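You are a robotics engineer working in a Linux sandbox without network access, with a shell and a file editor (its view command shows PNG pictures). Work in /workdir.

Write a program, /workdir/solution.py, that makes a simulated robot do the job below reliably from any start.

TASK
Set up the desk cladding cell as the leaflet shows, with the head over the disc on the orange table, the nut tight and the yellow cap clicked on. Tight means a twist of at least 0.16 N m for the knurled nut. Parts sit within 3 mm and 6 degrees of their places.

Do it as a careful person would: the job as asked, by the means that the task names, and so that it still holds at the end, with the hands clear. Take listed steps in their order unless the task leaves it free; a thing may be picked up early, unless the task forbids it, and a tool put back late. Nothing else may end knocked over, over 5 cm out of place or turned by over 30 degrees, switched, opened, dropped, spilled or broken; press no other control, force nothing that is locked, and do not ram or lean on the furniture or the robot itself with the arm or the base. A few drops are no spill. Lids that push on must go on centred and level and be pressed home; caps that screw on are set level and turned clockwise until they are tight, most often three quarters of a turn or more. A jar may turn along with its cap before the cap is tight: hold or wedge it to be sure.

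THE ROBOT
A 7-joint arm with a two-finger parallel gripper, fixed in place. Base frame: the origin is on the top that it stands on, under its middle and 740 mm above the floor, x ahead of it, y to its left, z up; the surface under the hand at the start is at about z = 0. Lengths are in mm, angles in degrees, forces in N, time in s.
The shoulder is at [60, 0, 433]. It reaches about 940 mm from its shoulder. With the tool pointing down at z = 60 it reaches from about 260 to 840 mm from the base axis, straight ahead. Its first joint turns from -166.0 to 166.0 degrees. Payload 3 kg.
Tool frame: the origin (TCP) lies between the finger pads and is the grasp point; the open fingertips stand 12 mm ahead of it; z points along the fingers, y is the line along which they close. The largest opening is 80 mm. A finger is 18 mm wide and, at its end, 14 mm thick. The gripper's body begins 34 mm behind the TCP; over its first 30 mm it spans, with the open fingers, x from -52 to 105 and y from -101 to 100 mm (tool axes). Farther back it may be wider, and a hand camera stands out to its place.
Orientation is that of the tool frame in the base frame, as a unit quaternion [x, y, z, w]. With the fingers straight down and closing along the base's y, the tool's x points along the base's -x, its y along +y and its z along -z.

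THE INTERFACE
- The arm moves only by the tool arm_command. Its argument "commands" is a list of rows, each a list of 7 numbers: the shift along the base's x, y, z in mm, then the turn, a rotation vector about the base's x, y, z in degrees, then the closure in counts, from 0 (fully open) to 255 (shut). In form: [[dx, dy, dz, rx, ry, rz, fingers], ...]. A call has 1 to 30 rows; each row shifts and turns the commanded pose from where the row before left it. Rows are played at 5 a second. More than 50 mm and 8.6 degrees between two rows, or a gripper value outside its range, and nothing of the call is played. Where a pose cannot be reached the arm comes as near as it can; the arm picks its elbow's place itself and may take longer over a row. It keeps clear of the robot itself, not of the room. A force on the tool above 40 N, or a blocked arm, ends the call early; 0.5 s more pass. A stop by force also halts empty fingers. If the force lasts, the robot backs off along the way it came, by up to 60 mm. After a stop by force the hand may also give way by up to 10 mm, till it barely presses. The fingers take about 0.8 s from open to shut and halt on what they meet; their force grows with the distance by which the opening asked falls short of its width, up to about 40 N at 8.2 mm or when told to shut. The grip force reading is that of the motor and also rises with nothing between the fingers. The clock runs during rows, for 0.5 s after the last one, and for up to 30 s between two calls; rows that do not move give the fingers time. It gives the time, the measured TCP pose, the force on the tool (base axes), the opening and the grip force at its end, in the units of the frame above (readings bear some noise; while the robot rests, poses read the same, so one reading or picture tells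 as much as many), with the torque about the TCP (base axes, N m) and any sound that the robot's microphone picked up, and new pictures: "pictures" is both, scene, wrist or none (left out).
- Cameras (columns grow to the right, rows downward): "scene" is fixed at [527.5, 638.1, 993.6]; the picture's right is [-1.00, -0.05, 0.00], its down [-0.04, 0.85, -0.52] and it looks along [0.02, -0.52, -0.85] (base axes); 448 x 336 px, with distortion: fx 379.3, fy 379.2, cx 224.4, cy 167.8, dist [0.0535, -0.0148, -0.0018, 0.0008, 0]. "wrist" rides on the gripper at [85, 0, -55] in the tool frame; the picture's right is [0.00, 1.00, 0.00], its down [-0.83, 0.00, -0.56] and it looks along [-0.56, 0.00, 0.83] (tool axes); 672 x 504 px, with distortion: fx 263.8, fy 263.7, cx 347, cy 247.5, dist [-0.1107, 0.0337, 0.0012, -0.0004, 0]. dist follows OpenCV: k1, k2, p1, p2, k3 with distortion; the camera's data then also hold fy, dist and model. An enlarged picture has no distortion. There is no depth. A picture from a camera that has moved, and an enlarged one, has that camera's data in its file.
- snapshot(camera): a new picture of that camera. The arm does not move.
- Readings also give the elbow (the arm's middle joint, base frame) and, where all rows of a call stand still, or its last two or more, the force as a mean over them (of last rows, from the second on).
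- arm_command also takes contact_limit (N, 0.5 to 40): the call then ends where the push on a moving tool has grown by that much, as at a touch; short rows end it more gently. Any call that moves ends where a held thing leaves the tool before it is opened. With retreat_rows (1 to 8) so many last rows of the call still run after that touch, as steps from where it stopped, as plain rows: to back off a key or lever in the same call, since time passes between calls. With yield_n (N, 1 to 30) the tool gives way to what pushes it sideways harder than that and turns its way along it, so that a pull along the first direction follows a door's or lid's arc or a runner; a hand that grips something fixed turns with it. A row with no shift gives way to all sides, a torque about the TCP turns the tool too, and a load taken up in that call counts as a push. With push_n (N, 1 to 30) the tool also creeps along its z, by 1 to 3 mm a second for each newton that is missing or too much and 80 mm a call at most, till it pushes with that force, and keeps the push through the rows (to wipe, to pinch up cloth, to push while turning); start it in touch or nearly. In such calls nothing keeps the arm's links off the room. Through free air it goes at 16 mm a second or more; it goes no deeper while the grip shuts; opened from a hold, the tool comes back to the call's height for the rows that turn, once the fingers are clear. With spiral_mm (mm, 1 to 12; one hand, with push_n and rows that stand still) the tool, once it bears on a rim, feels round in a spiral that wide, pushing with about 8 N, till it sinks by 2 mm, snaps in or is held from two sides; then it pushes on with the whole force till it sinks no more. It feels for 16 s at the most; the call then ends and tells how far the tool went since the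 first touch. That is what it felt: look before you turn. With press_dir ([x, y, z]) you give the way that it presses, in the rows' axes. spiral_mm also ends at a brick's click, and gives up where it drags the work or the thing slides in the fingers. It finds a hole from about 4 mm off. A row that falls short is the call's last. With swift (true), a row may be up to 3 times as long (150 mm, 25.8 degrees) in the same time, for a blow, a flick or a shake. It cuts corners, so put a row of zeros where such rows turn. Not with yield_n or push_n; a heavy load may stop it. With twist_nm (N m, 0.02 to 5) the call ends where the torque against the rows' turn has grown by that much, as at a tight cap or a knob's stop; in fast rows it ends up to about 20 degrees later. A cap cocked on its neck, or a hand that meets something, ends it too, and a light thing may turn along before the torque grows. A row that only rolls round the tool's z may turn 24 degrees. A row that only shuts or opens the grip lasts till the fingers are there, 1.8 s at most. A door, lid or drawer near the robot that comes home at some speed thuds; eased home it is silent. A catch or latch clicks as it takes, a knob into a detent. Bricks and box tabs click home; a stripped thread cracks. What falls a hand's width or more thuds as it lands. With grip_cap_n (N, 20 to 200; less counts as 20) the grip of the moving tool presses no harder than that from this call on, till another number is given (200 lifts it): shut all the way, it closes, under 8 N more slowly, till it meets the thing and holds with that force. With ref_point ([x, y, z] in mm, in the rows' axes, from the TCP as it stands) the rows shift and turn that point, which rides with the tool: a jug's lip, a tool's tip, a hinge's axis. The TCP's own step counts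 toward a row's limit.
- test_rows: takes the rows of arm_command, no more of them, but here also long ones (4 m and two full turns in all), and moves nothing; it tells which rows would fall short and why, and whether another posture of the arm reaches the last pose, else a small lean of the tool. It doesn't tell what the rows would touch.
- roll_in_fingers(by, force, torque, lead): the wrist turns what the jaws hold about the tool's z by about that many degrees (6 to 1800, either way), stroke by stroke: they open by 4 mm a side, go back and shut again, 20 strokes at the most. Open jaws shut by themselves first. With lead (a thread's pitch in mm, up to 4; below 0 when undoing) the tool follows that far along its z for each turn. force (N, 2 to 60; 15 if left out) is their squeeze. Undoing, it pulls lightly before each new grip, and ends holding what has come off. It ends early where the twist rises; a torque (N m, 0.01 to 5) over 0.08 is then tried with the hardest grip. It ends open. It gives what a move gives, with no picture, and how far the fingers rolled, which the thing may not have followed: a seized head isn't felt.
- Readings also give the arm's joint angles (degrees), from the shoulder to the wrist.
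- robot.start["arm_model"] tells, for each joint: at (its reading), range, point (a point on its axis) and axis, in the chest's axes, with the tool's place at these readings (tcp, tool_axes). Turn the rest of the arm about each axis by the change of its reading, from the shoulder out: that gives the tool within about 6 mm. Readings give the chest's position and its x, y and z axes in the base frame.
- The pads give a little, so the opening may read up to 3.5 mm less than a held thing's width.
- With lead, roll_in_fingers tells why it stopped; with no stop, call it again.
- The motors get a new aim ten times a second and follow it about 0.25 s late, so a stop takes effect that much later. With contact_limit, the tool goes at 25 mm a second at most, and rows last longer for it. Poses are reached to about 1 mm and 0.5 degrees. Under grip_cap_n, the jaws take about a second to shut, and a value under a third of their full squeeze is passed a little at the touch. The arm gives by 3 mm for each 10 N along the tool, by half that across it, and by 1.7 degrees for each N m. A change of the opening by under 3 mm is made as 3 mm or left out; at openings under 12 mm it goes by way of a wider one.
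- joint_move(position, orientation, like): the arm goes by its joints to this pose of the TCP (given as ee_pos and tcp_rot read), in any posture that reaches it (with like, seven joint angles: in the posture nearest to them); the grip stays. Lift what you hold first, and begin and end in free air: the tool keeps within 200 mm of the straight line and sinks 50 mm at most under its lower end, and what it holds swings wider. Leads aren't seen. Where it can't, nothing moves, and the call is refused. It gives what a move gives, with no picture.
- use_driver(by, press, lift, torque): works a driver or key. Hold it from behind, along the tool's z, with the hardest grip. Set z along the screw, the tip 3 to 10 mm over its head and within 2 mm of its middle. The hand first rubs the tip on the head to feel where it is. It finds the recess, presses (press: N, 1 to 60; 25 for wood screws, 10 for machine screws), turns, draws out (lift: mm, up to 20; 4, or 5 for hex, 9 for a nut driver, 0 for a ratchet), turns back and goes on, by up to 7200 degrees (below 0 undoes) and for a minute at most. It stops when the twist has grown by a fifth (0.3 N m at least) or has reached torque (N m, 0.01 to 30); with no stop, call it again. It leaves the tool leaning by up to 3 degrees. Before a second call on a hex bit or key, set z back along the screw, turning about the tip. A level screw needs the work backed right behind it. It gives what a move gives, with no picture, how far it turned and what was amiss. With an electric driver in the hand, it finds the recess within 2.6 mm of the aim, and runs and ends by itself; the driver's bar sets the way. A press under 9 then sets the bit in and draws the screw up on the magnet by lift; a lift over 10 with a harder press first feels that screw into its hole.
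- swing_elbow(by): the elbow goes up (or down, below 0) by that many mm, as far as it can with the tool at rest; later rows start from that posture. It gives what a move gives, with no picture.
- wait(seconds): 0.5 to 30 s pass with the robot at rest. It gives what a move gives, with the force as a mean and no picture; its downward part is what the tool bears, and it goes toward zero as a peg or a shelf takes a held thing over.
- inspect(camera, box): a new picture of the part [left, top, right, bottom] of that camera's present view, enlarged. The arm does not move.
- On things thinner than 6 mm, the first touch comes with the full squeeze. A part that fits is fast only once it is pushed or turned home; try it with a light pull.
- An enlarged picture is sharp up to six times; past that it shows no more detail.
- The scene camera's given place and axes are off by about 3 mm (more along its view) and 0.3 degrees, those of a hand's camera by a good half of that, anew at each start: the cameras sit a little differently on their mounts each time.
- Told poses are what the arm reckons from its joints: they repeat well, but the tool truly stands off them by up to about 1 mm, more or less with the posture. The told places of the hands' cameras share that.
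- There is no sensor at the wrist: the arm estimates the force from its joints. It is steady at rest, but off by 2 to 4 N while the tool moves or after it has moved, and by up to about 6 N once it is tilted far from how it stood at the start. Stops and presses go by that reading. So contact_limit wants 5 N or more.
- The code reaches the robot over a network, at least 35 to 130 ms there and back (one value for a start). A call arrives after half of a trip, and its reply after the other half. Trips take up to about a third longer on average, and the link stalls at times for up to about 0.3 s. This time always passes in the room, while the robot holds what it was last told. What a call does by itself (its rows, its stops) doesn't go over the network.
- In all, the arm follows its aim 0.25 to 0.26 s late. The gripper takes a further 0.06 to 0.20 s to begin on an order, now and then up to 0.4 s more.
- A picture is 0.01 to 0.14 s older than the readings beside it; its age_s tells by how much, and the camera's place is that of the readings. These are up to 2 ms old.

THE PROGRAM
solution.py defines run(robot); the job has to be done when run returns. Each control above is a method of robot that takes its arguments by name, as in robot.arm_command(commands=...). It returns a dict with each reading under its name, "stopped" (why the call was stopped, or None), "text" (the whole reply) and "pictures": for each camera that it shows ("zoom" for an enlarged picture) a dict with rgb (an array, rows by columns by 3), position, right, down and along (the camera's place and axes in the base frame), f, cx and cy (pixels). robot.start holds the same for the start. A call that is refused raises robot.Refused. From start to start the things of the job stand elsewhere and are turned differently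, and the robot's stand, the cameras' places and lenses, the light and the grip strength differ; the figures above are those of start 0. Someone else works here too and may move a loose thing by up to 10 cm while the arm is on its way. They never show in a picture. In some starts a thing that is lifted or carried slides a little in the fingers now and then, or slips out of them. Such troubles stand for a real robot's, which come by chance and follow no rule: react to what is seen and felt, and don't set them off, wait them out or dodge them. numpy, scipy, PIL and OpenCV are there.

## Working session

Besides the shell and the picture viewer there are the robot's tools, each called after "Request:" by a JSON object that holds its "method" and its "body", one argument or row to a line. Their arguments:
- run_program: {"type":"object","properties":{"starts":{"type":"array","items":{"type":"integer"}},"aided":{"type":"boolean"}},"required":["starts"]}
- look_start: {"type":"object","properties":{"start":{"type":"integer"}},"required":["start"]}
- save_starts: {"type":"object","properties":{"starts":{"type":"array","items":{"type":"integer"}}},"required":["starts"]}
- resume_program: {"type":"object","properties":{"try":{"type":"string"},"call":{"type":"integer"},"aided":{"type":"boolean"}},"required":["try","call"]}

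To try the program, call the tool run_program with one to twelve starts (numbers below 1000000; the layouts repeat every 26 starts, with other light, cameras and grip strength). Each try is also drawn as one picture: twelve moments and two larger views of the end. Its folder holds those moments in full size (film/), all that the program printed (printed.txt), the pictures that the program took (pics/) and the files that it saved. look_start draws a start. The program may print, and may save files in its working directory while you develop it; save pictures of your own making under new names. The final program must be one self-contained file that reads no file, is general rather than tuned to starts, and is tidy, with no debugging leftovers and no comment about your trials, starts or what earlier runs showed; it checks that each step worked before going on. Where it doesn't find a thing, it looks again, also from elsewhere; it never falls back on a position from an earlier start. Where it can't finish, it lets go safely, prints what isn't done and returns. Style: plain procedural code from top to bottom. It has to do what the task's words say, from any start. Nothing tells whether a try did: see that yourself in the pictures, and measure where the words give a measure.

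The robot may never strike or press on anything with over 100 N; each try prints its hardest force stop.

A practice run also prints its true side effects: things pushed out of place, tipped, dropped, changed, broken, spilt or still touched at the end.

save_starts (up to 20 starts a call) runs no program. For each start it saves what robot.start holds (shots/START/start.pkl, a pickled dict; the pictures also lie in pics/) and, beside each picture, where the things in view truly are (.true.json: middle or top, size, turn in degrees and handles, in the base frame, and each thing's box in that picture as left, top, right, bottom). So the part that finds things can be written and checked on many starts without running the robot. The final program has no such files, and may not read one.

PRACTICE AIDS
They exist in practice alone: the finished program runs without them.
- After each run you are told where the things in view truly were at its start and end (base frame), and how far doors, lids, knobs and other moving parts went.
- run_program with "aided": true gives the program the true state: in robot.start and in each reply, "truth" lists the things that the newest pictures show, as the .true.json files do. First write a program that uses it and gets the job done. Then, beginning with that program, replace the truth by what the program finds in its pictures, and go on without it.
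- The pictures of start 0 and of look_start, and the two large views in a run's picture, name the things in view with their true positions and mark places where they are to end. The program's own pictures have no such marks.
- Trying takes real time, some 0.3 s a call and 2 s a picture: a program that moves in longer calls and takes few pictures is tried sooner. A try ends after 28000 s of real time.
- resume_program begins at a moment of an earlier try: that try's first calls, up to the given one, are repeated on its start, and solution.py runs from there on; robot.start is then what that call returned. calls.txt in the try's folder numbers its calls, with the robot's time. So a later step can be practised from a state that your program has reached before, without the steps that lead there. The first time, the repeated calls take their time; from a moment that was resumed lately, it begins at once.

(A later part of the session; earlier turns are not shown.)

```bash
cd /workdir && cat src/10_geometry.py src/20_things.py && cat t61.py
```

```text
"""Sets up the desk cladding cell in the leaflet's order.

Every thing is a solid made of boxes and rods. Its edges are fitted to the hand camera's pictures,
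grasps and paths are checked against a height map of the desk, and each part is measured once more
in the hand, over its place, and after it is let go. Lengths are in mm; poses are 4 x 4 matrices.
"""
from collections import namedtuple
from contextlib import suppress
from functools import lru_cache
from itertools import islice, product
from types import SimpleNamespace

import cv2
import numpy as np
from scipy.fft import fft2, ifft2
from scipy.linalg import block_diag
from scipy.ndimage import gaussian_filter
from scipy.spatial.transform import Rotation


class Trouble(Exception):
    """A step did not go as it should."""


Seat = namedtuple("Seat", "host at depth drop")
S = SimpleNamespace()
X, Y, Z = np.eye(3)


# ---------------------------------------------------------------- poses and solids

def turn(axis, degrees):
    return Rotation.from_rotvec(np.radians(degrees) * np.asarray(axis, float)).as_matrix()


def pose(position=(0, 0, 0), rotation=None):
    T = np.eye(4)
    T[:3, 3] = position
    if rotation is not None:
        T[:3, :3] = rotation
    return T


def nudge(step):
    """The pose of a small step: a shift, then a rotation vector in degrees."""
    return pose(step[:3], turn(step[3:], 1))


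def about(centre, step):
    return pose(centre) @ nudge(step) @ pose(-centre)


def lifted(T, height):
    return pose(Z * height) @ T


def apply(T, points):
    return np.asarray(points, float) @ T[:3, :3].T + T[:3, 3]


def unapply(T, points):
    return (np.asarray(points, float) - T[:3, 3]) @ T[:3, :3]


def unit(v):
    return v / (np.linalg.norm(v, axis=-1, keepdims=True) + 1e-9)


def angle(u, v):
    return np.degrees(np.arccos(np.clip(unit(u) @ unit(v), -1, 1)))


def rotation_between(A, B):
    """The rotation vector, in degrees and base axes, that turns pose A into pose B."""
    return Rotation.from_matrix(B[:3, :3] @ A[:3, :3].T).as_rotvec(degrees=True)


def swing(u, v):
    """The least rotation that takes direction u to direction v."""
    axis = np.cross(u, v)
    if np.linalg.norm(axis) < 1e-6:
        axis = np.cross(u, X if abs(u[0]) < 0.9 else Y)
    return turn(unit(axis), angle(u, v))


def box(x, y, z0, z1, a, b, a1=None, b1=None, cut=False):
    """An upright box with half sizes a, b at its foot and a1, b1 at its top; a cut one is a hole."""
    return False, x, y, z0, z1, a, b, a1 or a, b1 or b, cut


def rod(x, y, z0, z1, r, r1=None, cut=False):
    return True, x, y, z0, z1, r, r, r1 or r, r1 or r, cut


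def distance(shape, points):
    """Signed distance of points from a solid, below zero inside."""
    x, y, z = np.moveaxis(np.asarray(points, np.float32), -1, 0)
    solid = np.full(x.shape, 1e4, np.float32)
    hollow = solid.copy()
    for is_rod, cx, cy, z0, z1, a, b, a1, b1, cut in shape:
        dz = np.maximum(z0 - z, z - z1)
        if (a, b) != (a1, b1):
            share = np.clip((z - z0) / (z1 - z0), 0, 1)
            a, b = a + (a1 - a) * share, b + (b1 - b) * share
        if is_rod:
            side = np.hypot(x - cx, y - cy) - a
            outside = np.maximum(side, 0) ** 2
        else:
            dx, dy = np.abs(x - cx) - a, np.abs(y - cy) - b
            side, outside = np.maximum(dx, dy), np.maximum(dx, 0) ** 2 + np.maximum(dy, 0) ** 2
        d = np.sqrt(outside + np.maximum(dz, 0) ** 2) + np.minimum(np.maximum(side, dz), 0)
        if cut:
            hollow = np.minimum(hollow, d)
        else:
            solid = np.minimum(solid, d)
    return np.maximum(solid, -hollow)


@lru_cache(None)
def skin(shape, step):
    """Points about a step apart on the faces of a solid, its holes taken as filled."""
    def spread(lo, hi):
        return np.linspace(lo, hi, int(np.ceil((hi - lo) / step)) + 1)

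    points = []
    for is_rod, x, y, z0, z1, a0, b0, a1, b1, cut in shape:
        for z in [] if cut else spread(z0, z1):
            a, b = np.interp(z, (z0, z1), (a0, a1)), np.interp(z, (z0, z1), (b0, b1))
            if is_rod:
                rings = [(r, spread(0, 2 * np.pi * r) / r) for r in (spread(0.1, a) if z in (z0, z1) else [a])]
                u, v = np.concatenate([[r * np.cos(phi), r * np.sin(phi)] for r, phi in rings], 1)
            else:
                u, v = np.meshgrid(spread(-a, a), spread(-b, b))
                keep = (np.abs(u) == a) | (np.abs(v) == b) | (z in (z0, z1))
                u, v = u[keep], v[keep]
            points.append(np.stack([x + u, y + v, np.full(len(u), z)], 1))
    return np.concatenate(points)


@lru_cache(None)
def middle(shape):
    points = skin(shape, 6)
    return (points.min(0) + points.max(0)) / 2


@lru_cache(None)
def radius(shape):
    return np.linalg.norm(skin(shape, 6) - middle(shape), axis=1).max()


def hidden(shape, points, eye):
    """Which points the solid hides from the eye, all in the solid's own frame."""
    length = np.linalg.norm(eye - points, axis=1)
    ray = unit(eye - points)
    along = np.full(len(points), 0.5)
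    hit = np.zeros(len(points), bool)
    live = np.arange(len(points))
    for _ in range(70):
        if not len(live):
            break
        d = distance(shape, points[live] + ray[live] * along[live, None])
        hit[live[d < -0.2]] = True
        along[live] += np.maximum(d, np.minimum(0.5 + 0.1 * along[live], 2))
        live = live[(d >= -0.2) & (along[live] < length[live])]
    return hit


def edges(shape, eye, step):
    """Points on the edges and outlines of a solid that the eye sees, and the edges' directions."""
    points, directions = [], []

    def add_line(p, q):
        p, q = np.array(p, float), np.array(q, float)
        n = int(np.clip(np.linalg.norm(q - p) / step, 3, 50))
        points.append(p + (np.arange(n)[:, None] + 0.5) / n * (q - p))
        directions.append(np.tile(unit(q - p), (n, 1)))

    for is_rod, x, y, z0, z1, a0, b0, a1, b1, cut in shape:
        for z, a, b in (z0, a0, b0), (z1, a1, b1):
            if is_rod:
                phi = np.linspace(0, 2 * np.pi, int(np.clip(2 * np.pi * a / step, 10, 120)), endpoint=False)
                points.append(np.stack([x + a * np.cos(phi), y + a * np.sin(phi), np.full(len(phi), z)], 1))
                directions.append(np.stack([-np.sin(phi), np.cos(phi), np.zeros(len(phi))], 1))
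            else:
                for s in -1, 1:
                    add_line([x - a, y + s * b, z], [x + a, y + s * b, z])
                    add_line([x + s * a, y - b, z], [x + s * a, y + b, z])
        if is_rod:
            ratio = (a0 + (a1 - a0) * (eye[2] - z0) / (z1 - z0)) / (np.hypot(eye[0] - x, eye[1] - y) + 1e-6)
            sides = [] if cut or abs(ratio) > 0.98 else [-np.arccos(ratio), np.arccos(ratio)]
            phi = np.arctan2(eye[1] - y, eye[0] - x) + np.array(sides)
            corners = zip(np.cos(phi), np.sin(phi))
        else:
            corners = (-1, -1), (-1, 1), (1, -1), (1, 1)
        for u, v in corners:
            add_line([x + u * a0, y + v * b0, z0], [x + u * a1, y + v * b1, z1])
    points, directions = np.concatenate(points), np.concatenate(directions)
    keep = np.abs(distance(shape, points)) < 0.15
    keep[keep] = ~hidden(shape, points[keep], eye)
    return points[keep], directions[keep]


# ---------------------------------------------------------------- the kit and the robot's hand
# The cell's frame: origin under the middle of its plate, x toward the post's side, y toward the disc's.

def rail(x, y, foot, along_x):
    def piece(z0, z1, length, width, mouth, cut):
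        sizes = (length, width, length, mouth) if along_x else (width, length, mouth, length)
        return box(x, y, foot + z0, foot + z1, *sizes, cut=cut)

    return piece(0, 16, 89.6, 7.4, 7.4, False), piece(0, 12, 86.4, 2.8, 2.8, True), piece(12, 16, 86.4, 2.8, 4.4, True)


RACK_SLOTS = [pose([15, -172 - 56 * i, 6]) for i in range(4)]
TUBE = np.array([100, 312.5, 90.5])
TABLE_AND_POST = (box(-22, 0, 30, 44, 50, 80), rod(-22, 38, 38, 44, 28.7, cut=True), box(-22, -42, 38, 44, 28.7, 22.7, cut=True),
                  rod(58, 38, 8, 16, 22), rod(58, 38, 16, 100, 17), box(58, 38, 100, 141, 8, 8),
                  box(58, 38, 141, 143.5, 8, 8, 6, 6), rod(58, 38, 143.5, 158, 3.95))
SHAPES = {
    "cell": TABLE_AND_POST,
    "plate": (*TABLE_AND_POST, box(0, 0, 0, 8, 107.5, 116), *rail(98, 0, 8, False), *rail(-98, 0, 8, False),
              *rail(0, 105, 8, True), *rail(0, -105, 8, True)),
    "rack": (box(15, -255.5, 0, 6, 95, 104.3), *(p for T in RACK_SLOTS for p in rail(*T[:3, 3], True))),
    "holder": (box(100, 243, 0, 14, 32, 98), rod(*TUBE[:2], 14, TUBE[2], 21), rod(*TUBE[:2], 14, TUBE[2], 17.2, cut=True),
               rod(100, 176.5, 4, 14, 14.6, cut=True), rod(100, 244.5, 4, 14, 11.6, cut=True)),
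    "leaflet": (box(0, 0, 0, 297, 1, 210),),
    "wall": (box(470, 100, 1496, 1500, 50, 900),),
    "stand": (box(-22, 45, 60, 100, 180, 172), rod(60, 0, 100, 500, 72), box(-20, 0, 100, 250, 80, 95),
              rod(-160, 170, 100, 1000, 45)),
    "disc": (rod(0, 0, 0, 18, 27.8),),
    "block": (box(0, 0, 0, 24, 22, 28), box(0, 12, 20, 24, 13.5, 8, cut=True), box(0, -12, 20, 24, 13.5, 8, cut=True)),
    "collar": (rod(0, 0, 0, 22, 17), rod(0, 0, 0, 22, 12, cut=True)),
    "arm": (box(0, 0, 0, 22, 22, 62), box(0, 40, 0, 22, 8.35, 8.35, cut=True), rod(0, -40, 0, 22, 16.5, cut=True)),
    "nut": (rod(0, 0, 0, 4, 10), rod(0, 0, 4, 15, 13.8), rod(0, 0, 0, 15, 4.25, cut=True), rod(0, 0, 0, 3, 5, cut=True)),
    "nozzle": (rod(0, 0, 0, 52, 4.2, 16), rod(0, 0, 52, 74, 16), rod(0, 0, 74, 86, 20.9), rod(0, 0, 56, 86, 11.9, cut=True)),
    "body": (rod(0, 0, 0, 10, 11), rod(0, 0, 10, 48, 21.9), rod(0, 0, 37, 48, 14.45, cut=True), rod(0, 0, 0, 37, 6.9, cut=True)),
    "lens": (rod(0, 0, 0, 10, 14), rod(0, 0, 10, 35, 18), rod(0, 0, 35, 44, 5.1)),
    "cap": (rod(0, 0, 0, 14.5, 9.5), rod(0, 0, 14.5, 16, 9.5, 8), rod(0, 0, 0, 11, 5.3, cut=True)),
    "guard": (box(0, 0, 0, 52, 85, 1.88),),
}
PANELS = ["panel 1", "panel 2", "panel 3"]
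SHAPES.update({name: (box(0, 0, 0, 125, 85, 1.88),) for name in PANELS})
SHEETS = PANELS + ["guard"]
FIXED = ["cell", "plate", "rack", "holder", "wall"]
ROOM = ["stand", "wall"]
ROUND = ["disc", "collar", "nut", "nozzle", "body", "lens", "cap"]
REVERSIBLE = ["collar", "arm", "guard"]
LOOSE = ["disc", "block", "collar", "arm", "nut", "nozzle", "body", "lens", "cap"]

# The hollows by which one end of a part is told from the other.
MARKS = {"disc": (rod(0, 0, 17.9, 18, 17),), "cap": (rod(0, 0, 0, 0.1, 5.6),),
         "block": (box(0, 12, 23.9, 24, 13.5, 8), box(0, -12, 23.9, 24, 13.5, 8))}
SHAPES.update({f"mark of {name}": shape for name, shape in MARKS.items()})

# The ways a part can rest on the desk, as rotation vectors; upright comes first.
UPRIGHT, ON_SIDE, ON_END, ON_HEAD = (0, 0, 0), (0, 90, 0), (90, 0, 0), (0, 180, 0)
ON_CONE, TIP_UP = (0, 77.3, 0), (0, 102, 0)
RESTS = {"disc": [UPRIGHT, ON_SIDE], "block": [UPRIGHT, ON_HEAD, ON_SIDE, ON_END], "collar": [UPRIGHT, ON_SIDE],
         "arm": [UPRIGHT, ON_SIDE], "nut": [UPRIGHT, ON_SIDE, ON_HEAD], "nozzle": [UPRIGHT, ON_CONE, ON_HEAD],
         "body": [UPRIGHT, ON_SIDE, ON_HEAD], "lens": [UPRIGHT, ON_SIDE], "cap": [UPRIGHT, ON_SIDE, ON_HEAD],
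         "guard": [ON_END]}
LEANING = {"nozzle": [ON_SIDE, TIP_UP]}

# Bounds of redness, blueness and brightness against the picture's own, in logarithms.
ANY = -9, 9
COLOURS = {"disc": ((-0.05, 0.25), (-0.25, 0.05), ANY), "block": ((-0.13, 0.15), (-0.2, 0.1), (-1.1, 9)),
           "collar": ((-0.15, 0.08), (-0.08, 0.14), (-0.85, 9)), "arm": ((0.2, 9), (-0.15, 0.25), ANY),
           "nut": ((-0.05, 0.3), (-0.9, -0.1), ANY), "nozzle": ((0.07, 0.5), (-0.5, 0), ANY),
           "body": ((-9, -0.08), (0.17, 9), ANY), "lens": ((-0.18, 0.15), (-0.1, 0.22), (-9, -0.45)),
           "cap": ((-0.05, 0.28), (-9, -0.3), ANY), "guard": ((0.03, 0.57), (-9, -0.42), ANY),
           "cell": ((0.4, 9), (-9, -0.1), ANY)}

# Glints on their bevelled rims make some parts look farther from the hand's camera than they are.
GLINT = {"block": 0.55, "collar": 0.4}

# Where the pads' middle may hold a part: x, y, z, the turn of the jaws from the part's y, their width, and a cost.
# A rough grip serves only to set the part aside.
ROUGH = 5
GRIPS = {
    "disc": [(0, 0, 17, 0, 55.6, 0), (0, 0, 20.5, 0, 55.6, 0.5)],
    "block": [(0, 0, z, spin, width, cost) for z, cost in ((18, 0), (21.5, 0.3), (12, 1), (25.5, 2))
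              for spin, width in ((90, 44), (0, 56))],
    "collar": [(0, 0, 19, 0, 34, 0), (0, 0, 14, 0, 34, 0), (0, 0, 22, 0, 34, 0.8)],
    "arm": [(0, y, z, spin, 44, abs(y - 10) / 25 + (z - 13) / 8) for y in (10, 28, -10, 46, -30) for z in (13, 16, 22)
            for spin in (90, 270)] + [(0, -57.9, 13, spin, 8.2, ROUGH) for spin in (0, 180)],
    "nut": [(0, 0, 11.5, 0, 27.7, 0), (0, 0, 15, 0, 27.7, 0.5), (0, 0, 7.5, 0, 27.7, 0.5)],
    "nozzle": [(0, 0, 85, 0, 41.8, 0), (0, 0, 80, 0, 41.8, 0), (0, 0, 88, 0, 41.8, 0.6), (0, 0, 60, 0, 32, 0)],
    "body": [(0, 0, 36, 0, 43.8, 0), (0, 0, 28, 0, 43.8, 0.2), (0, 0, 44, 0, 43.8, 0.5)],
    "lens": [(0, 0, 27, 0, 36, 0), (0, 0, 23, 0, 36, 0.3), (0, 0, 33, 0, 36, 0.8)],
    "cap": [(0, 0, 11.5, 0, 19, 0), (0, 0, 15, 0, 19, 0.8), (0, 0, 7.5, 0, 19, 0.8)],
}
GRIPS.update({name: GRIPS[name] + [(x, 0, height, 0, GRIPS[name][0][4], ROUGH if name == "nut" else 2) for x in (-5.5, 5.5)]
              for name, height in (("collar", 19), ("nut", 15), ("cap", 15))})
GRIPS["disc"] += [(x, 0, 15, 0, 55.6, ROUGH) for x in (-10, 10)]
GRIPS["block"] += [(0, y, 18, 90, 44, ROUGH) for y in (-22, 22)]
GRIPS.update({name: GRIPS[name] + [(x, y, top - z, spin, width, ROUGH) for x, y, z, spin, width, _ in GRIPS[name]]
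              for name, top in (("disc", 18), ("block", 24), ("nut", 15), ("cap", 16))})
GRIPS.update({name: [(x, 0, SHAPES[name][0][4] - depth, 0, 4, abs(x) / 25 + (18 - depth) / (25 if name in PANELS else 6))
                     for x in range(-70, 71, 10) for depth in (18, 9, 4)] for name in SHEETS})
# Where along its length the fingertips may take a guard that has fallen flat, by its long edges.
EDGE_GRIPS = {"guard": (0, 25, 50, 72)}

# Seats: the thing that takes a part, the part's pose on it, how far it goes in, and from how high it may be let go.
SEATS = {
    "disc": ("cell", pose([-22, 38, 38]), 6, 0), "block": ("cell", pose([-22, -42, 38], turn(Z, 90)), 6, 0),
    "collar": ("cell", pose([58, 38, 100]), 58, 12), "arm": ("cell", pose([18, 38, 122], turn(Z, -90)), 36, 0),
    "nut": ("cell", pose([58, 38, 144]), 14, 0), "nozzle": ("arm", pose([0, -40, -52]), 74, 9),
    "body": ("nozzle", pose([0, 0, 76]), 10, 0), "lens": ("body", pose([0, 0, 38]), 10, 0),
    "cap": ("lens", pose([0, 0, 35]), 9, 0),
    "panel 1": ("plate", pose([0, 105, 8]), 16, 0), "panel 2": ("plate", pose([98, 0, 8], turn(Z, 90)), 16, 0),
    "panel 3": ("plate", pose([0, -105, 8]), 16, 0), "guard": ("plate", pose([-98, 0, 8], turn(Z, 90)), 16, 12.5),
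}
SEATS = {name: Seat(*entry) for name, entry in SEATS.items()}
LAST_BIT = {"nut": 7, "cap": 3}
# The arm sags in its play and the nut drags it round; these parts are shifted so far against that, within their own play.
TOWARD_POST = {"body": 2, "lens": 1.5}
IN_TUBE = Seat("holder", pose(TUBE - 74 * Z), 74, 30)
IN_RACK = [Seat("rack", slot, 16, 0) for slot in RACK_SLOTS]
ON_END_IN_RACK = [Seat("rack", slot @ pose([x - 26, 0, 85], turn(Y, 90)), 16, 0) for slot in RACK_SLOTS for x in (-50, 50)]

WOBBLY_NOZZLE = (rod(0, 0, 0, 92, 28),)

PALM = (box(0, 0, -105, -34, 31, 101, 20, 101),)
HAND = PALM + (box(-41, 0, -83, -44, 11, 17), box(90, 0, -82, -46, 17, 13), box(52, 0, -98, -68, 24, 5),
               rod(0, 0, -165, -105, 45), box(0, -60, -147, -105, 36, 27))
PAD, JAW_ROOM = 3, 11
REGRASP = 4
DOWN = np.diag([-1.0, 1.0, -1.0])


def fingers(opening):
    pieces = (-6, 12, 0, 14.3, 9), (-15, -6, 9, 19, 10), (-24, -15, 14, 24.5, 10.5), (-34, -24, 12, 24.5, 11)
    return tuple(box(0, side * (round(opening) + inner + outer) / 2, z0, z1, width, (outer - inner) / 2)
                 for side in (-1, 1) for z0, z1, inner, outer, width in pieces)


from fake import *
import sol,collections
DBG.quiet=True
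rng=np.random.default_rng(1); bad=collections.Counter()
sol.overview=lambda:0
for n in map(int,sys.argv[2:]):
  for rep in range(int(sys.argv[1])):
    start=pickle.load(open(f'shots/{n}/start.pkl','rb')); R=Fake(start); R.width=0
    begin(R); S.chance=rng
    things=pickle.load(open(f'tmp/things{n%26}.pkl','rb')); cell=things['cell']@pose([*rng.normal(0,2,2),0])
    stage='look'
    try:
        spot=[s for s in [patch_of("cell", view, 44, 2500) for view in S.cameras.values()] if s is not None][0]
        look_down(spot+[*rng.normal(0,4,2),0],480,height_map(floor=270))
        S.things.update({name: cell for name in FIXED}, leaflet=cell @ pose([170, 320, 0], turn(Y, 27)))
        for name, seat in zip(["guard"] + PANELS, IN_RACK): S.things[name], S.seated[name] = seat_pose(seat), seat
        ground=height_map(); stage='calib'
        tools = np.array([pose([*cell[:2, 3], 300], turn(Z, yaw) @ DOWN) for yaw in range(0, 360, 15)])
        joints, effort = postures(tools, ground); first = np.argmin(effort + 3 * np.abs(joints[:, 6] + np.pi))
        travel(tools[first], joints[first], ground); q=np.degrees(S.joints).round()
        for k in range(3): by_joints(S.aim @ pose(rotation=turn(Z, 90)), S.joints + np.eye(7)[6] * np.pi / 2)
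        stage='tour'; list(tour_of_desk())
        if not rep: print(n,n%26,effort[first].round(1),q,np.linalg.norm(spot[:2]-cell[:2,3]).round(),flush=True)
    except Trouble as t: print(n,stage,t,flush=True)
```

```bash
cd /workdir && cat src/80_job.py src/70_handling.py
```

```text
# ---------------------------------------------------------------- looking round

DESK_MIDDLE, DESK_SPREAD = (-20, 190, 0), 432


def look_for_cell():
    ground = height_map(floor=270)
    spots = [patch_of("cell", view, 44, 2500) for view in S.cameras.values()] + [np.array([550, y, 0]) for y in (0, 300, -300)]
    for spot in spots:
        if spot is not None:
            look_down(spot, 480, ground)
            found = find_cell(make_view(S.robot.snapshot(camera="wrist")["pictures"]["wrist"], "wrist"))
            if found:
                return levelled(found.T, found.T[:3, 3])
    raise Trouble("the cell is nowhere to be seen")


def calibrate_camera():
    """Looks at the cell from four sides; that tells how the camera sits on the hand, and where the cell is."""
    ground, cell = height_map(), S.things["cell"]
    tools = np.array([pose([*cell[:2, 3], 300], turn(Z, yaw) @ DOWN) for yaw in range(0, 360, 15)])
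    joints, effort = postures(tools, ground)
    first = np.argmin(effort + 3 * np.abs(joints[:, 6] + np.pi))
    travel(tools[first], joints[first], ground)
    views = []
    for quarter in range(4):
        if quarter:
            by_joints(S.aim @ pose(rotation=turn(Z, 90)), S.joints + np.eye(7)[6] * np.pi / 2)
        views.append(close_up(outline("cell", cell)))
    result = fit("cell", cell, views, [20, 20, 0.3, 0.3, 0.3, 5], 12, mount_doubt=2.5)
    log("calibration", result.share, result.mount_error, (S.mount @ nudge(result.mount_error))[:3, 3])  #DBG
    S.mount_error = result.mount_error
    S.cell = levelled(lifted(result.T, -result.T[2, 3]), result.T[:3, 3] * [1, 1, 0])
    update("cell", S.cell)


def tour_of_desk():
    """Takes the hand's camera over each part of the desk in turn."""
    ground = height_map(floor=100)
    for x, y in (80, -20), (80, 200), (80, 420), (-170, 420), (-170, 200), (-170, -20):
        look_down(apply(S.things["cell"], [x, y, 0]), 480, ground)
        yield overview()


def repeat_tour():
    """New views from the same poses as on the first tour."""
    set_jaws(80)
    for view in S.tour:
        travel(view.tool, view.joints, height_map(floor=100))
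        yield overview()


def look_closer(name, spot):
    """Looks at a spot from above and from two sides, and notes the part if it is there."""
    outward, views = unit((spot - S.shoulder) * [1, 1, 0]), []
    with suppress(Trouble):
        for face in None, outward, np.cross(Z, outward):
            look_down(spot, max(380, spot[2] + 250), height_map(floor=100), face)
            views.append(close_up(spot + [0 * Z, 140 * Z], 110) if name == "guard" else close_up(spot[None], 80))
    if len(views) < 2:
        return
    if name == "guard":
        found = [search_guard(views, spot) for _ in range(4)]
    else:
        found = [*search(name, views, spot, 70), *search_askew(name, views, spot)]
    found = [result for result in found if result.share > 0.46 and not clashes(name, result.T)]
    log("closer", name, spot, "views", DBG.views, len(views), [(round(float(r.share), 2), round(r.surplus)) for r in found])  #DBG
    if found:
        best = max(found, key=lambda result: result.surplus).T
        S.things[name] = lifted(best, max(0, -outline(name, best)[:, 2].min()))
        right_way_round(name, views[0])
        log("found", name, apply(S.things[name], middle(SHAPES[name])), dbg_true(name, S.things[name]))  #DBG


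def find_parts(views, spot, spread, earlier=()):
    """Checks the loose parts against the views, and searches round a spot for those that are not in their places."""
    for name in LOOSE:
        if name in S.things and name not in S.seated:
            result = fit(name, S.things[name], views, [3, 3, 0.5, 0.5, 0.5, 3], 4, slack=0.7)
            log("   check", name, result.share, result.surplus)  #DBG
            if result.share < 0.35 and result.surplus < -10:
                forget(name)
    doubtful = {}
    for name in "arm", "body", "nozzle", "cap", "nut", "lens", "disc", "block", "collar":
        guesses = [] if name in S.things else search(name, views, spot, spread)
        log("guess", name, apply(guesses[0].T, middle(SHAPES[name])), guesses[0].share, guesses[0].surplus, dbg_true(name, guesses[0].T)) if guesses else 0  #DBG
        if guesses and is_plain(guesses[0]) and len(views) > 1:
            S.things[name] = guesses[0].T
        elif name not in S.things:
            doubtful[name] = [apply(guess.T, middle(SHAPES[name])) for guess in guesses[:3]]
    for name, spots in doubtful.items():
        spots = (novelties(views, earlier, spot, spread)[:3] if earlier else []) + spots
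        for k, place in enumerate(spots):
            if name not in S.things and all(np.linalg.norm(place - tried) > 30 for tried in spots[:k]):
                look_closer(name, place)


def survey():
    cell = look_for_cell()
    S.things.update({name: cell for name in FIXED}, leaflet=cell @ pose([170, 320, 0], turn(Y, 27)))
    for name, seat in zip(["guard"] + PANELS, IN_RACK):
        S.things[name], S.seated[name] = seat_pose(seat), seat
    calibrate_camera()
    S.tour, from_afar = zip(*[(view, close_up(outline("cell", S.things["cell"]), 25, "scene")) for view in tour_of_desk()])
    from_afar = sorted(from_afar, key=lambda view: len(edges_in_view(view, "plate", S.things["plate"])[0]))[-2:]
    for doubt in 7, 3:
        register(from_afar, "plate", doubt)
    S.cameras["scene"].T = from_afar[0].T
    del S.things["leaflet"]
    S.things["leaflet"] = find_leaflet(S.tour)
    find_parts(S.tour, apply(S.things["cell"], DESK_MIDDLE), DESK_SPREAD)
    dump("things", S.things)  #DBG


def look_near_hand(name):
    """Looks for a part in and on those of its seats that are near the hand."""
    spot = S.tool[:3, 3]
    for seat in [SEATS[name]] + (IN_RACK if name in SHEETS else [IN_TUBE] * (name == "nozzle")):
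        near = seat.host in S.things and np.linalg.norm((seat_pose(seat)[:3, 3] - spot)[:2]) < 90
        if near and name not in S.things and not any(other is seat for other in S.seated.values()):
            look_at_seat(name, seat)
            if name in S.things and sits_on(name, seat) and name not in LAST_BIT:
                S.seated[name] = seat
            elif name in LOOSE:
                forget(name)
                look_closer(name, apply(seat_pose(seat), middle(SHAPES[name])))


def look_again(name):
    """Finds a part anew: at its seat, on the desk, wherever something has changed since the first tour, and farther out."""
    spots = apply(S.things["cell"], list(product((-220, 0, 220), range(-440, 700, 220), [0])))
    spots = sorted(spots, key=lambda spot: np.linalg.norm(spot - S.tool[:3, 3]))
    look_near_hand(name)
    if name in LOOSE and name not in S.things:
        find_parts(list(repeat_tour()), apply(S.things["cell"], DESK_MIDDLE), DESK_SPREAD, S.tour)
    for spot in spots:
        if name not in PANELS and name not in S.things and abs(np.linalg.norm((spot - S.shoulder)[:2]) - 530) < 330:
            with suppress(Trouble):
                look_down(spot, 450, height_map(floor=100))
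                if name in LOOSE:
                    find_parts([overview()], spot, 220)
                elif (gold := patch_of(name, uncovered(overview(), FIXED + SHEETS), 25, 1200)) is not None:
                    look_closer(name, gold)
    if name not in S.things:
        raise Trouble(f"the {name} is nowhere to be seen")


# ---------------------------------------------------------------- the job

def back_off():
    """After a mishap: takes the hand up, and notes whether it is empty, or else how the part sits in it now."""
    play(steps_between(S.tool, lifted(S.tool, np.clip(330 - S.tool[2, 3], 0, 80)), 15))
    if S.held and (S.closure < 255 or S.opening < max(1.5, S.held_width - 12)):
        forget(S.held)
        S.held = None
    if S.held:
        S.held_width = min(S.held_width, S.opening)
        with suppress(Trouble):
            measure_held([close_up(outline(S.held, S.tool @ S.in_hand), 30, camera) for camera in ("wrist", "scene")])


def set_aside(name):
    bring(name, stopovers(name, height_map([name]))[0], False)


def make_way(name, seat):
    """Takes away a neighbour that keeps the hand from a part, or else pushes the part into the open."""
    for other in LOOSE:
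        near = other in S.things and np.linalg.norm((S.things[other] - S.things[name])[:3, 3]) < 170
        if near and other != name and other not in S.seated and plan(name, seat, without=[other]):
            return set_aside(other)
    push(name)


def bring(name, seat, may_clear=True):
    """Brings a part to a seat, by way of stopovers if need be, and tries again after mishaps."""
    doubts = np.zeros(len(grasps(name)[0]))
    for _ in range(12):
        if name not in S.things:
            look_again(name)
        if S.seated.get(name) is seat:
            return
        move = plan(name, seat, doubts)
        if S.held and not move:
            break
        try:
            if not move:
                make_way(name, seat) if may_clear else push(name)
                continue
            if not S.held:
                take(move)
            put(move.target)
            if move.target.seat is seat:
                return
        except Trouble as trouble:
            log("TROUBLE", trouble)  #DBG
            back_off()
            if move and name in S.things:
                doubts[move.grasp] += 2.5
    raise Trouble(f"the {name} could not be put in its place")


def withdraw():
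    """Sets down what is still held, and takes the hand up, clear of everything."""
    if S.held:
        with suppress(Trouble):
            set_aside(S.held)
    with suppress(Trouble):
        if S.held:
            feel_down(lifted(S.aim, -S.aim[2, 3]), 7)
            let_go()
    with suppress(Trouble):
        look_down(S.things.get("cell", S.tool)[:3, 3], 480, height_map())


def run(robot):
    begin(robot)
    try:
        survey()
        for name in LOOSE + PANELS[:2]:
            if name == "arm":
                for other in filter(hemmed_in_later, LOOSE[4:]):
                    with suppress(Trouble):
                        set_aside(other)
            bring(name, SEATS[name])
        with suppress(Trouble):
            bring("guard", IN_RACK[1])
        if S.held:
            raise Trouble("the guard can't be put down")
        for name in "panel 3", "guard":
            bring(name, SEATS[name])
    except Trouble as trouble:
        print("Gave up:", trouble)
    withdraw()
    dbg_final()  #DBG
    left = [name for name in SEATS if S.seated.get(name) is not SEATS[name]]
    print("Not done: " + ", ".join(left) if left else "The cell is set up.")


# ---------------------------------------------------------------- measuring close up

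def mismatch(name, T, other):
    """How far apart a part's middle is in two poses, and by how much it is turned."""
    centre = middle(SHAPES[name])
    return np.linalg.norm(apply(T, centre) - apply(other, centre)), np.linalg.norm(rotation_between(alike(name, T, other), other))


def sits_on(name, seat):
    """Whether a part is in a seat. It can't be too deep, so that much of the measure is left out."""
    place = seat_pose(seat)
    shift, tilt = mismatch(name, lifted(S.things[name], np.clip((place - S.things[name])[2, 3], 0, 3)), place)
    log("seated", name, shift, tilt, dbg_true(name, S.things[name]))  #DBG
    return shift < 2.5 and tilt < 1.6 if name in SHEETS else shift < 3 and tilt < 4


def update(name, T):
    """Notes a thing's pose. What is fixed to it or sits on it goes along."""
    change, group = T @ np.linalg.inv(S.things[name]), list(FIXED) if name in FIXED else [name]
    for other, seat in S.seated.items():
        group += [other] * (seat.host in group)
    for other in group:
        S.things[other] = change @ S.things[other]


def levelled(T, centre):
    """The pose set upright by a turn about a point."""
    return pose(centre, swing(T[:3, 2], Z)) @ pose(-centre) @ T


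def forget(name):
    S.things.pop(name, None)
    S.seated.pop(name, None)


def measure_host(seat, views):
    """Refines the pose of the thing that a seat is on."""
    guesses, lean = [S.things[seat.host]], 1
    if seat.host in FIXED:
        near, frame = np.arange(-5, 6), pose(apply(S.cell, middle(SHAPES[seat.host])))
        guesses, lean = [S.cell] + scan(seat.host, S.cell, views, frame, [near, near, 0, 0, 0, (-0.6, 0, 0.6)]), 0.3
    results = [fit(seat.host, guess, views, [4, 4, 0.7, lean, lean, 2], 2 if k else 4) for k, guess in enumerate(guesses)]
    result = max(results, key=lambda other: other.share + 0.015 * (other is results[0]))
    log("host", seat.host, "share", result.share, "moved", (result.T @ seat.at)[:3, 3] - seat_pose(seat)[:3, 3], rotation_between(S.things[seat.host], result.T))  #DBG
    if result.share > 0.3:
        update(seat.host, levelled(result.T, apply(result.T @ seat.at, Z * seat.depth)))


def measure_held(views):
    """Refines how the held part sits in the fingers, where it may have slid and turned."""
    name, before, tool = S.held, S.in_hand, views[0].tool

    def refined(guess):
        return fit(name, guess, views, [2, 0.3, 1.5, 0.3, 0.8 if name in SHEETS else 2, 0.3], 3, tool[:3, :3], 0.05)

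    results = [refined(tool @ before)]
    if name in SHEETS or min(results[0].share, results[0].newest) < 0.55:
        leans = np.arange(-20, 21) * min(60 / radius(SHAPES[name]), 1.5)
        spans = np.arange(-7.5, 8, 1.5), 0, np.arange(-7.5, 23, 1.5), 0, leans, 0
        results += map(refined, scan(name, tool @ before, views, tool @ pose(PAD * Z), spans))
    result = max(results, key=lambda other: other.share + 0.08 * (other is results[0]))
    S.in_hand = pose(X * GLINT.get(name, 0)) @ np.linalg.inv(tool) @ result.T
    log("held", name, "share", result.share, len(results), "moved", apply(S.in_hand, middle(SHAPES[name])) - apply(before, middle(SHAPES[name])), rotation_between(before, S.in_hand), "first", results[0].share, results[0].newest, dbg_true(name, result.T))  #DBG
    views[0].in_front[name] = SHAPES[name], result.T
    if max(mismatch(name, S.in_hand, before)) > 4:
        raise Trouble(f"the {name} has slid in the fingers")


def right_way_round(name, view):
    """Upends the noted pose of a part if the end that the view shows is not the one that it was taken for."""
    mark, T = f"mark of {name}", S.things[name]
    for marked, plain in ((T, upended(name, T)), (upended(name, T), T)) if name in MARKS else ():
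        centre = apply(marked, middle(SHAPES[mark]))
        facing = angle(centre - apply(marked, middle(SHAPES[name])), view.T[:3, 3] - centre) < 65
        if facing and len(edges_in_view(view, mark, marked)[0]) > 35:
            share = fit(mark, marked, [view], [0.3] * 6, 1.5).share
            log("mark", name, share, marked is T)  #DBG
            S.things[name] = marked if share > 0.25 else plain


def measure_part(name, views):
    """Adds a close view of a part and refines its pose; a part that is not there is forgotten."""
    before = S.things[name]
    views.append(close_up(outline(name, before), 12))
    edge_on = name in SHEETS and abs(before[2, 1]) < 0.3
    doubt = [0.15, 3, 0.1, 1.5, 0.03, 1] if edge_on else [5, 5, 1.5, 1.5, 1.5, 3]
    result = fit(name, before, views, doubt, 5, before[:3, :3] if edge_on else np.eye(3))
    if name == "nut":
        result = max(result, fit(name, upended(name, before), views, doubt, 5), key=lambda other: other.share)
    if not edge_on:
        cocked = fit(name, result.T, views, [5, 5, 3, 5, 5, 3], 5)
        log("   cocked", round(float(cocked.share - result.share), 2), rotation_between(result.T, cocked.T))  #DBG
        result = cocked if cocked.share > result.share + 0.04 else result
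    if result.newest < 0.45 and not edge_on:
        results = [fit(name, lifted(before, rise), views[-1:], [10, 10, 5, 3, 3, 8], 12) for rise in (0, 6, -6)]
        result = max(result, *results, key=lambda other: other.newest)
    log("part", name, "share", result.share, result.newest, "moved", apply(result.T, middle(SHAPES[name])) - apply(before, middle(SHAPES[name])), rotation_between(before, result.T))  #DBG
    if result.newest < (0.2 if name in SHEETS else 0.35):
        forget(name)
        raise Trouble(f"the {name} is not where it was")
    S.things[name] = result.T
    right_way_round(name, views[-1])


# ---------------------------------------------------------------- taking and putting

def come_over(tool, joints):
    travel(tool, inverse(tool[None], joints[None])[0][0], height_map())


def feel_down(tool, force):
    """Goes slowly to a pose till something pushes back."""
    return play(steps_between(S.aim, tool, 1.5), contact_limit=force)


def take(move):
    name, planned = move.name, S.things[move.name]

    def tool(height):
        return lifted(S.things[name] @ move.source.stance @ move.hold, height)

    askew = 25 * abs(tool(0)[2, 1])
    set_jaws(move.width + JAW_ROOM + askew)
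    come_over(tool(70), move.source.joints)
    views = []
    for height in 30, 0:
        measure_part(name, views)
        if max(mismatch(name, S.things[name], planned)) > 5:
            raise Trouble(f"the {name} lies a little differently")
        goal = tool(max(height, min((planned - S.things[name])[2, 3], 2)))
        play(steps_between(S.aim, goal, 25), contact_limit=9)
        if max(off_by(goal)) > 2.5:
            raise Trouble(f"something is in the way of the fingers at the {name}")
    if name in SHEETS and move.width > 10:
        feel_down(tool(-6), 7)
    set_jaws(0)
    log("grip", name, move.width, S.opening, S.force)  #DBG
    if not -4.5 < S.opening - move.width < 2 + askew or S.opening < 1.5:
        set_jaws(move.width + JAW_ROOM + askew)
        forget(name)
        raise Trouble(f"the fingers did not get hold of the {name}")
    miss = np.linalg.inv(S.tool) @ tool(0)
    S.in_hand = nudge(np.append(miss[:3, 3], rotation_between(pose(), miss)) * [1, 0, 1, 0, 1, 0]) @ np.linalg.inv(move.hold)
    S.held, S.held_width, S.grasp = name, min(S.opening, move.width), move.grasp
    S.seated.pop(name, None)
    line(lifted(S.aim, move.source.seat.depth + 20), stride=12)


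def let_go():
    S.things[S.held], S.held = S.tool @ S.in_hand, None
    set_jaws(S.held_width + JAW_ROOM + 1)
    play(steps_between(S.aim, lifted(S.aim, 60), 15))
    S.aim = S.tool


def line_up(end):
    """Measures the held part and its seat from two heights, and steers the part down to just over the seat's mouth."""
    def stand(height):
        return lifted(seat_pose(end.seat) @ end.stance, end.seat.depth + height)

    come_over(stand(50) @ np.linalg.inv(S.in_hand), end.joints)
    views, trim = [], np.zeros(3)
    for height in 12, 8:
        both = np.concatenate([outline(S.held, S.tool @ S.in_hand), outline(S.held, stand(0))])
        views.append(close_up(both, 22))
        from_afar = close_up(both, 12, "scene")
        if end.seat.host:
            measure_host(end.seat, views)
            register([from_afar], end.seat.host, 1.5)
        measure_held([views[-1], from_afar])
        line(stand(height) @ np.linalg.inv(S.in_hand), stride=12, contact_limit=9)
    for before, height in (8, 5), (5, 2.5):
        trim += (stand(before) - S.tool @ S.in_hand)[:3, 3] * [0.8, 0.8, 0]
        line(pose(trim) @ stand(height) @ np.linalg.inv(S.in_hand))
    log("   steer", (stand(2.5) - S.tool @ S.in_hand)[:3, 3], trim)  #DBG
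    return trim + (stand(2.5) - S.tool @ S.in_hand)[:3, 3] * [0.8, 0.8, 0]


def corner_first(end, trim):
    """Dips one lower corner of a sheet into its slot, slides it to the slot's end, and lets the other corner in."""
    ground, points, ways = height_map(), np.concatenate([skin(HAND, 7), skin(fingers(S.opening), 3)]), []
    for tilt, side in product((5, 3.5, 2), (1, -1)):
        stages = (-4, 2.5 + 1.5 * tilt, tilt), (-4, 0, tilt), (3.5, 0, tilt), (3.5, max(-10, end.drop - end.seat.depth), tilt / 4)
        stands = np.array([pose([side * along, 0, end.seat.depth + rise], turn(Y, side * lean)) for along, rise, lean in stages])
        tools = pose(trim) @ seat_pose(end.seat) @ stands @ end.stance @ np.linalg.inv(S.in_hand)
        if inverse(tools, np.tile(S.joints, (len(tools), 1)))[1].all():
            ways.append((min(headroom(ground.tight, tools, points).min(), 3) + tilt / 3
                         + np.clip(headroom(ground.wide, tools, points).min(), 0, 8) / 20, tools))
    log("   corner", [round(float(way[0]), 1) for way in ways])  #DBG
    if ways:
        tools = max(ways, key=lambda way: way[0])[1]
        line(tools[0], stride=8)
        for first, last in zip(tools, tools[1:]):
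            feel_down(last @ np.linalg.inv(first) @ S.aim, 8)


def lower(end):
    """Lowers the held part into its seat, and feels for the hole if it catches on the rim."""
    trim, sheet = line_up(end), S.held in SHEETS
    goal = lifted(seat_pose(end.seat) @ end.stance, end.drop + LAST_BIT.get(S.held, 0) * (end.seat is SEATS[S.held]))
    if end.drop:
        goal = lifted(goal, np.clip(4 - headroom(height_map().tight, goal[None] @ np.linalg.inv(S.in_hand), skin(HAND, 7))[0], 0, 2.5))

    def caught():
        log("short", (S.tool @ S.in_hand - goal)[:3, 3], S.force)  #DBG
        allowed = 0.56 * (end.seat.depth - end.drop) if sheet else max(min(end.seat.depth - 4.5, 4.5), end.drop)
        return end.seat.host and (S.tool @ S.in_hand - goal)[2, 3] > allowed

    if sheet and end.seat.at[2, 2] > 0.9:
        corner_first(end, trim)
    bottom = pose(trim - Z * (2 if end.drop == 0 else 0)) @ goal @ np.linalg.inv(S.in_hand)
    feel_down(bottom, 7)
    if caught():
        feel_down(bottom, 10)
    for _ in range(2):
        if caught() and not sheet:
            play([np.zeros(6)] * 5, push_n=10, spiral_mm=3, press_dir=[0, 0, -1])
    check_arrival(S.tool, {"stopped": None})
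    if caught():
        raise Trouble(f"the {S.held} does not go in")


def ease_off():
    """Takes back the part of the last move that only pressed."""
    give = (S.tool - S.aim)[:3, 3]
    play(steps_between(S.aim, pose([*give[:2] * (S.held in SHEETS), max(give[2], 0)]) @ S.aim, 5))


def roll(degrees, torque):
    reply = note(S.robot.roll_in_fingers(by=degrees, force=30, torque=torque, lead=1.25))
    S.aim, S.closure = S.tool, closure_for(S.opening)
    return reply["stopped"]


def tighten_nut():
    """Turns the nut down till the twist is past what makes it tight, and then a little harder if the grip allows."""
    for _ in range(6):
        stop = roll(1800, 0.21)
        if stop:
            break
    tight = "torque asked for" in str(stop)
    if tight:
        roll(90, 0.3)
    return tight


def click_cap():
    """Presses harder step by step, as the arm gives about 3 mm for 10 N, till the cap is heard to snap on."""
    for _ in range(8):
        if "snap" in S.heard or (S.tool - S.aim)[2, 3] > 9 or play([[0, 0, -1, 0, 0, 0]] * 2)["stopped"]:
            break
    return "snap" in S.heard


def look_at_seat(name, seat):
    """Looks from a little way off whether a part is in a seat or on its rim, and tells how well the best pose fits."""
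    place, sheet = seat_pose(seat), name in SHEETS
    look_down(place[:3, 3], max(place[2, 3] + 250, 380), height_map(), place[:3, 1] if sheet else None)
    views = [close_up(outline(name, place), 25, camera) for camera in ("wrist", "scene")]
    if sheet:
        measure_host(seat, views[:1])
    register(views[1:], seat.host, 1.5)
    place, heights = seat_pose(seat), np.arange(0, seat.depth + 3, 2)
    if sheet:
        spans = np.arange(-14, 15, 2), 0, heights, np.arange(-8, 8.1, 1), np.arange(-6, 6.1, 1), 0
    else:
        spans = np.arange(-6, 7, 1.5), np.arange(-6, 7, 1.5), heights, 0, 0, 0
    foot = levelled(place, apply(place, middle(SHAPES[name])))
    foot[2, 3] = outline(name, place)[:, 2].min()
    results = [fit(name, guess, views, [3, 3, 2, 1.5, 1.5, 1.5], 3) for guess in [place] + scan(name, place, views, foot, spans)]
    best = max(results, key=lambda result: result.share + 0.02 * (result is results[0]))
    log("at seat", name, seat.host, [round(float(r.share), 2) for r in results], apply(np.linalg.inv(seat_pose(seat)) @ best.T, middle(SHAPES[name])) - middle(SHAPES[name]), rotation_between(pose(), np.linalg.inv(seat_pose(seat)) @ best.T))  #DBG
    if best.share > 0.45 and (name in PANELS or colour_fits(name, best.T, views[:1])):
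        S.things[name] = best.T
        right_way_round(name, views[0])
    else:
        forget(name)


def put(end):
    name, seat, fasten = S.held, end.seat, {"nut": tighten_nut, "cap": click_cap}.get(S.held)
    S.heard = ""
    lower(end)
    if fasten and seat.host:
        if not fasten():
            raise Trouble(f"the {name} does not get fast")
        S.seated[name] = seat
    ease_off()
    if name in TOWARD_POST and seat.host:
        twist = rotation_between(seat_pose(SEATS["arm"]), S.things["arm"])[2]
        play([[*TOWARD_POST[name] * unit(S.cell[:3, :2] @ [1, twist]), 0, 0, 0]])
    let_go()
    S.things[name] = alike(name, seat_pose(seat), S.things[name])
    if name in SHEETS and seat.host:
        look_at_seat(name, seat)
    elif name not in S.seated:
        measure_part(name, [])
    if seat.host:
        if name not in S.things or not sits_on(name, seat):
            if name in LOOSE:
                forget(name)
            raise Trouble(f"the {name} does not sit right")
        S.seated[name] = seat


def push(name):
    stroke = plan_push(name)
    if not stroke:
        forget(name)
        raise Trouble(f"there is no way to take the {name}")
    start, end, joints, opening = stroke
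    set_jaws(opening)
    come_over(lifted(start, 70), joints)
    before = S.things[name]
    measure_part(name, [])
    shift = pose((S.things[name] - before)[:3, 3] * [1, 1, 0])
    line(shift @ start, contact_limit=9)
    forget(name)
    line(shift @ end, contact_limit=12)
    line(pose(8 * unit((start - end)[:3, 3])) @ S.aim, lifted(S.aim, 70))
```

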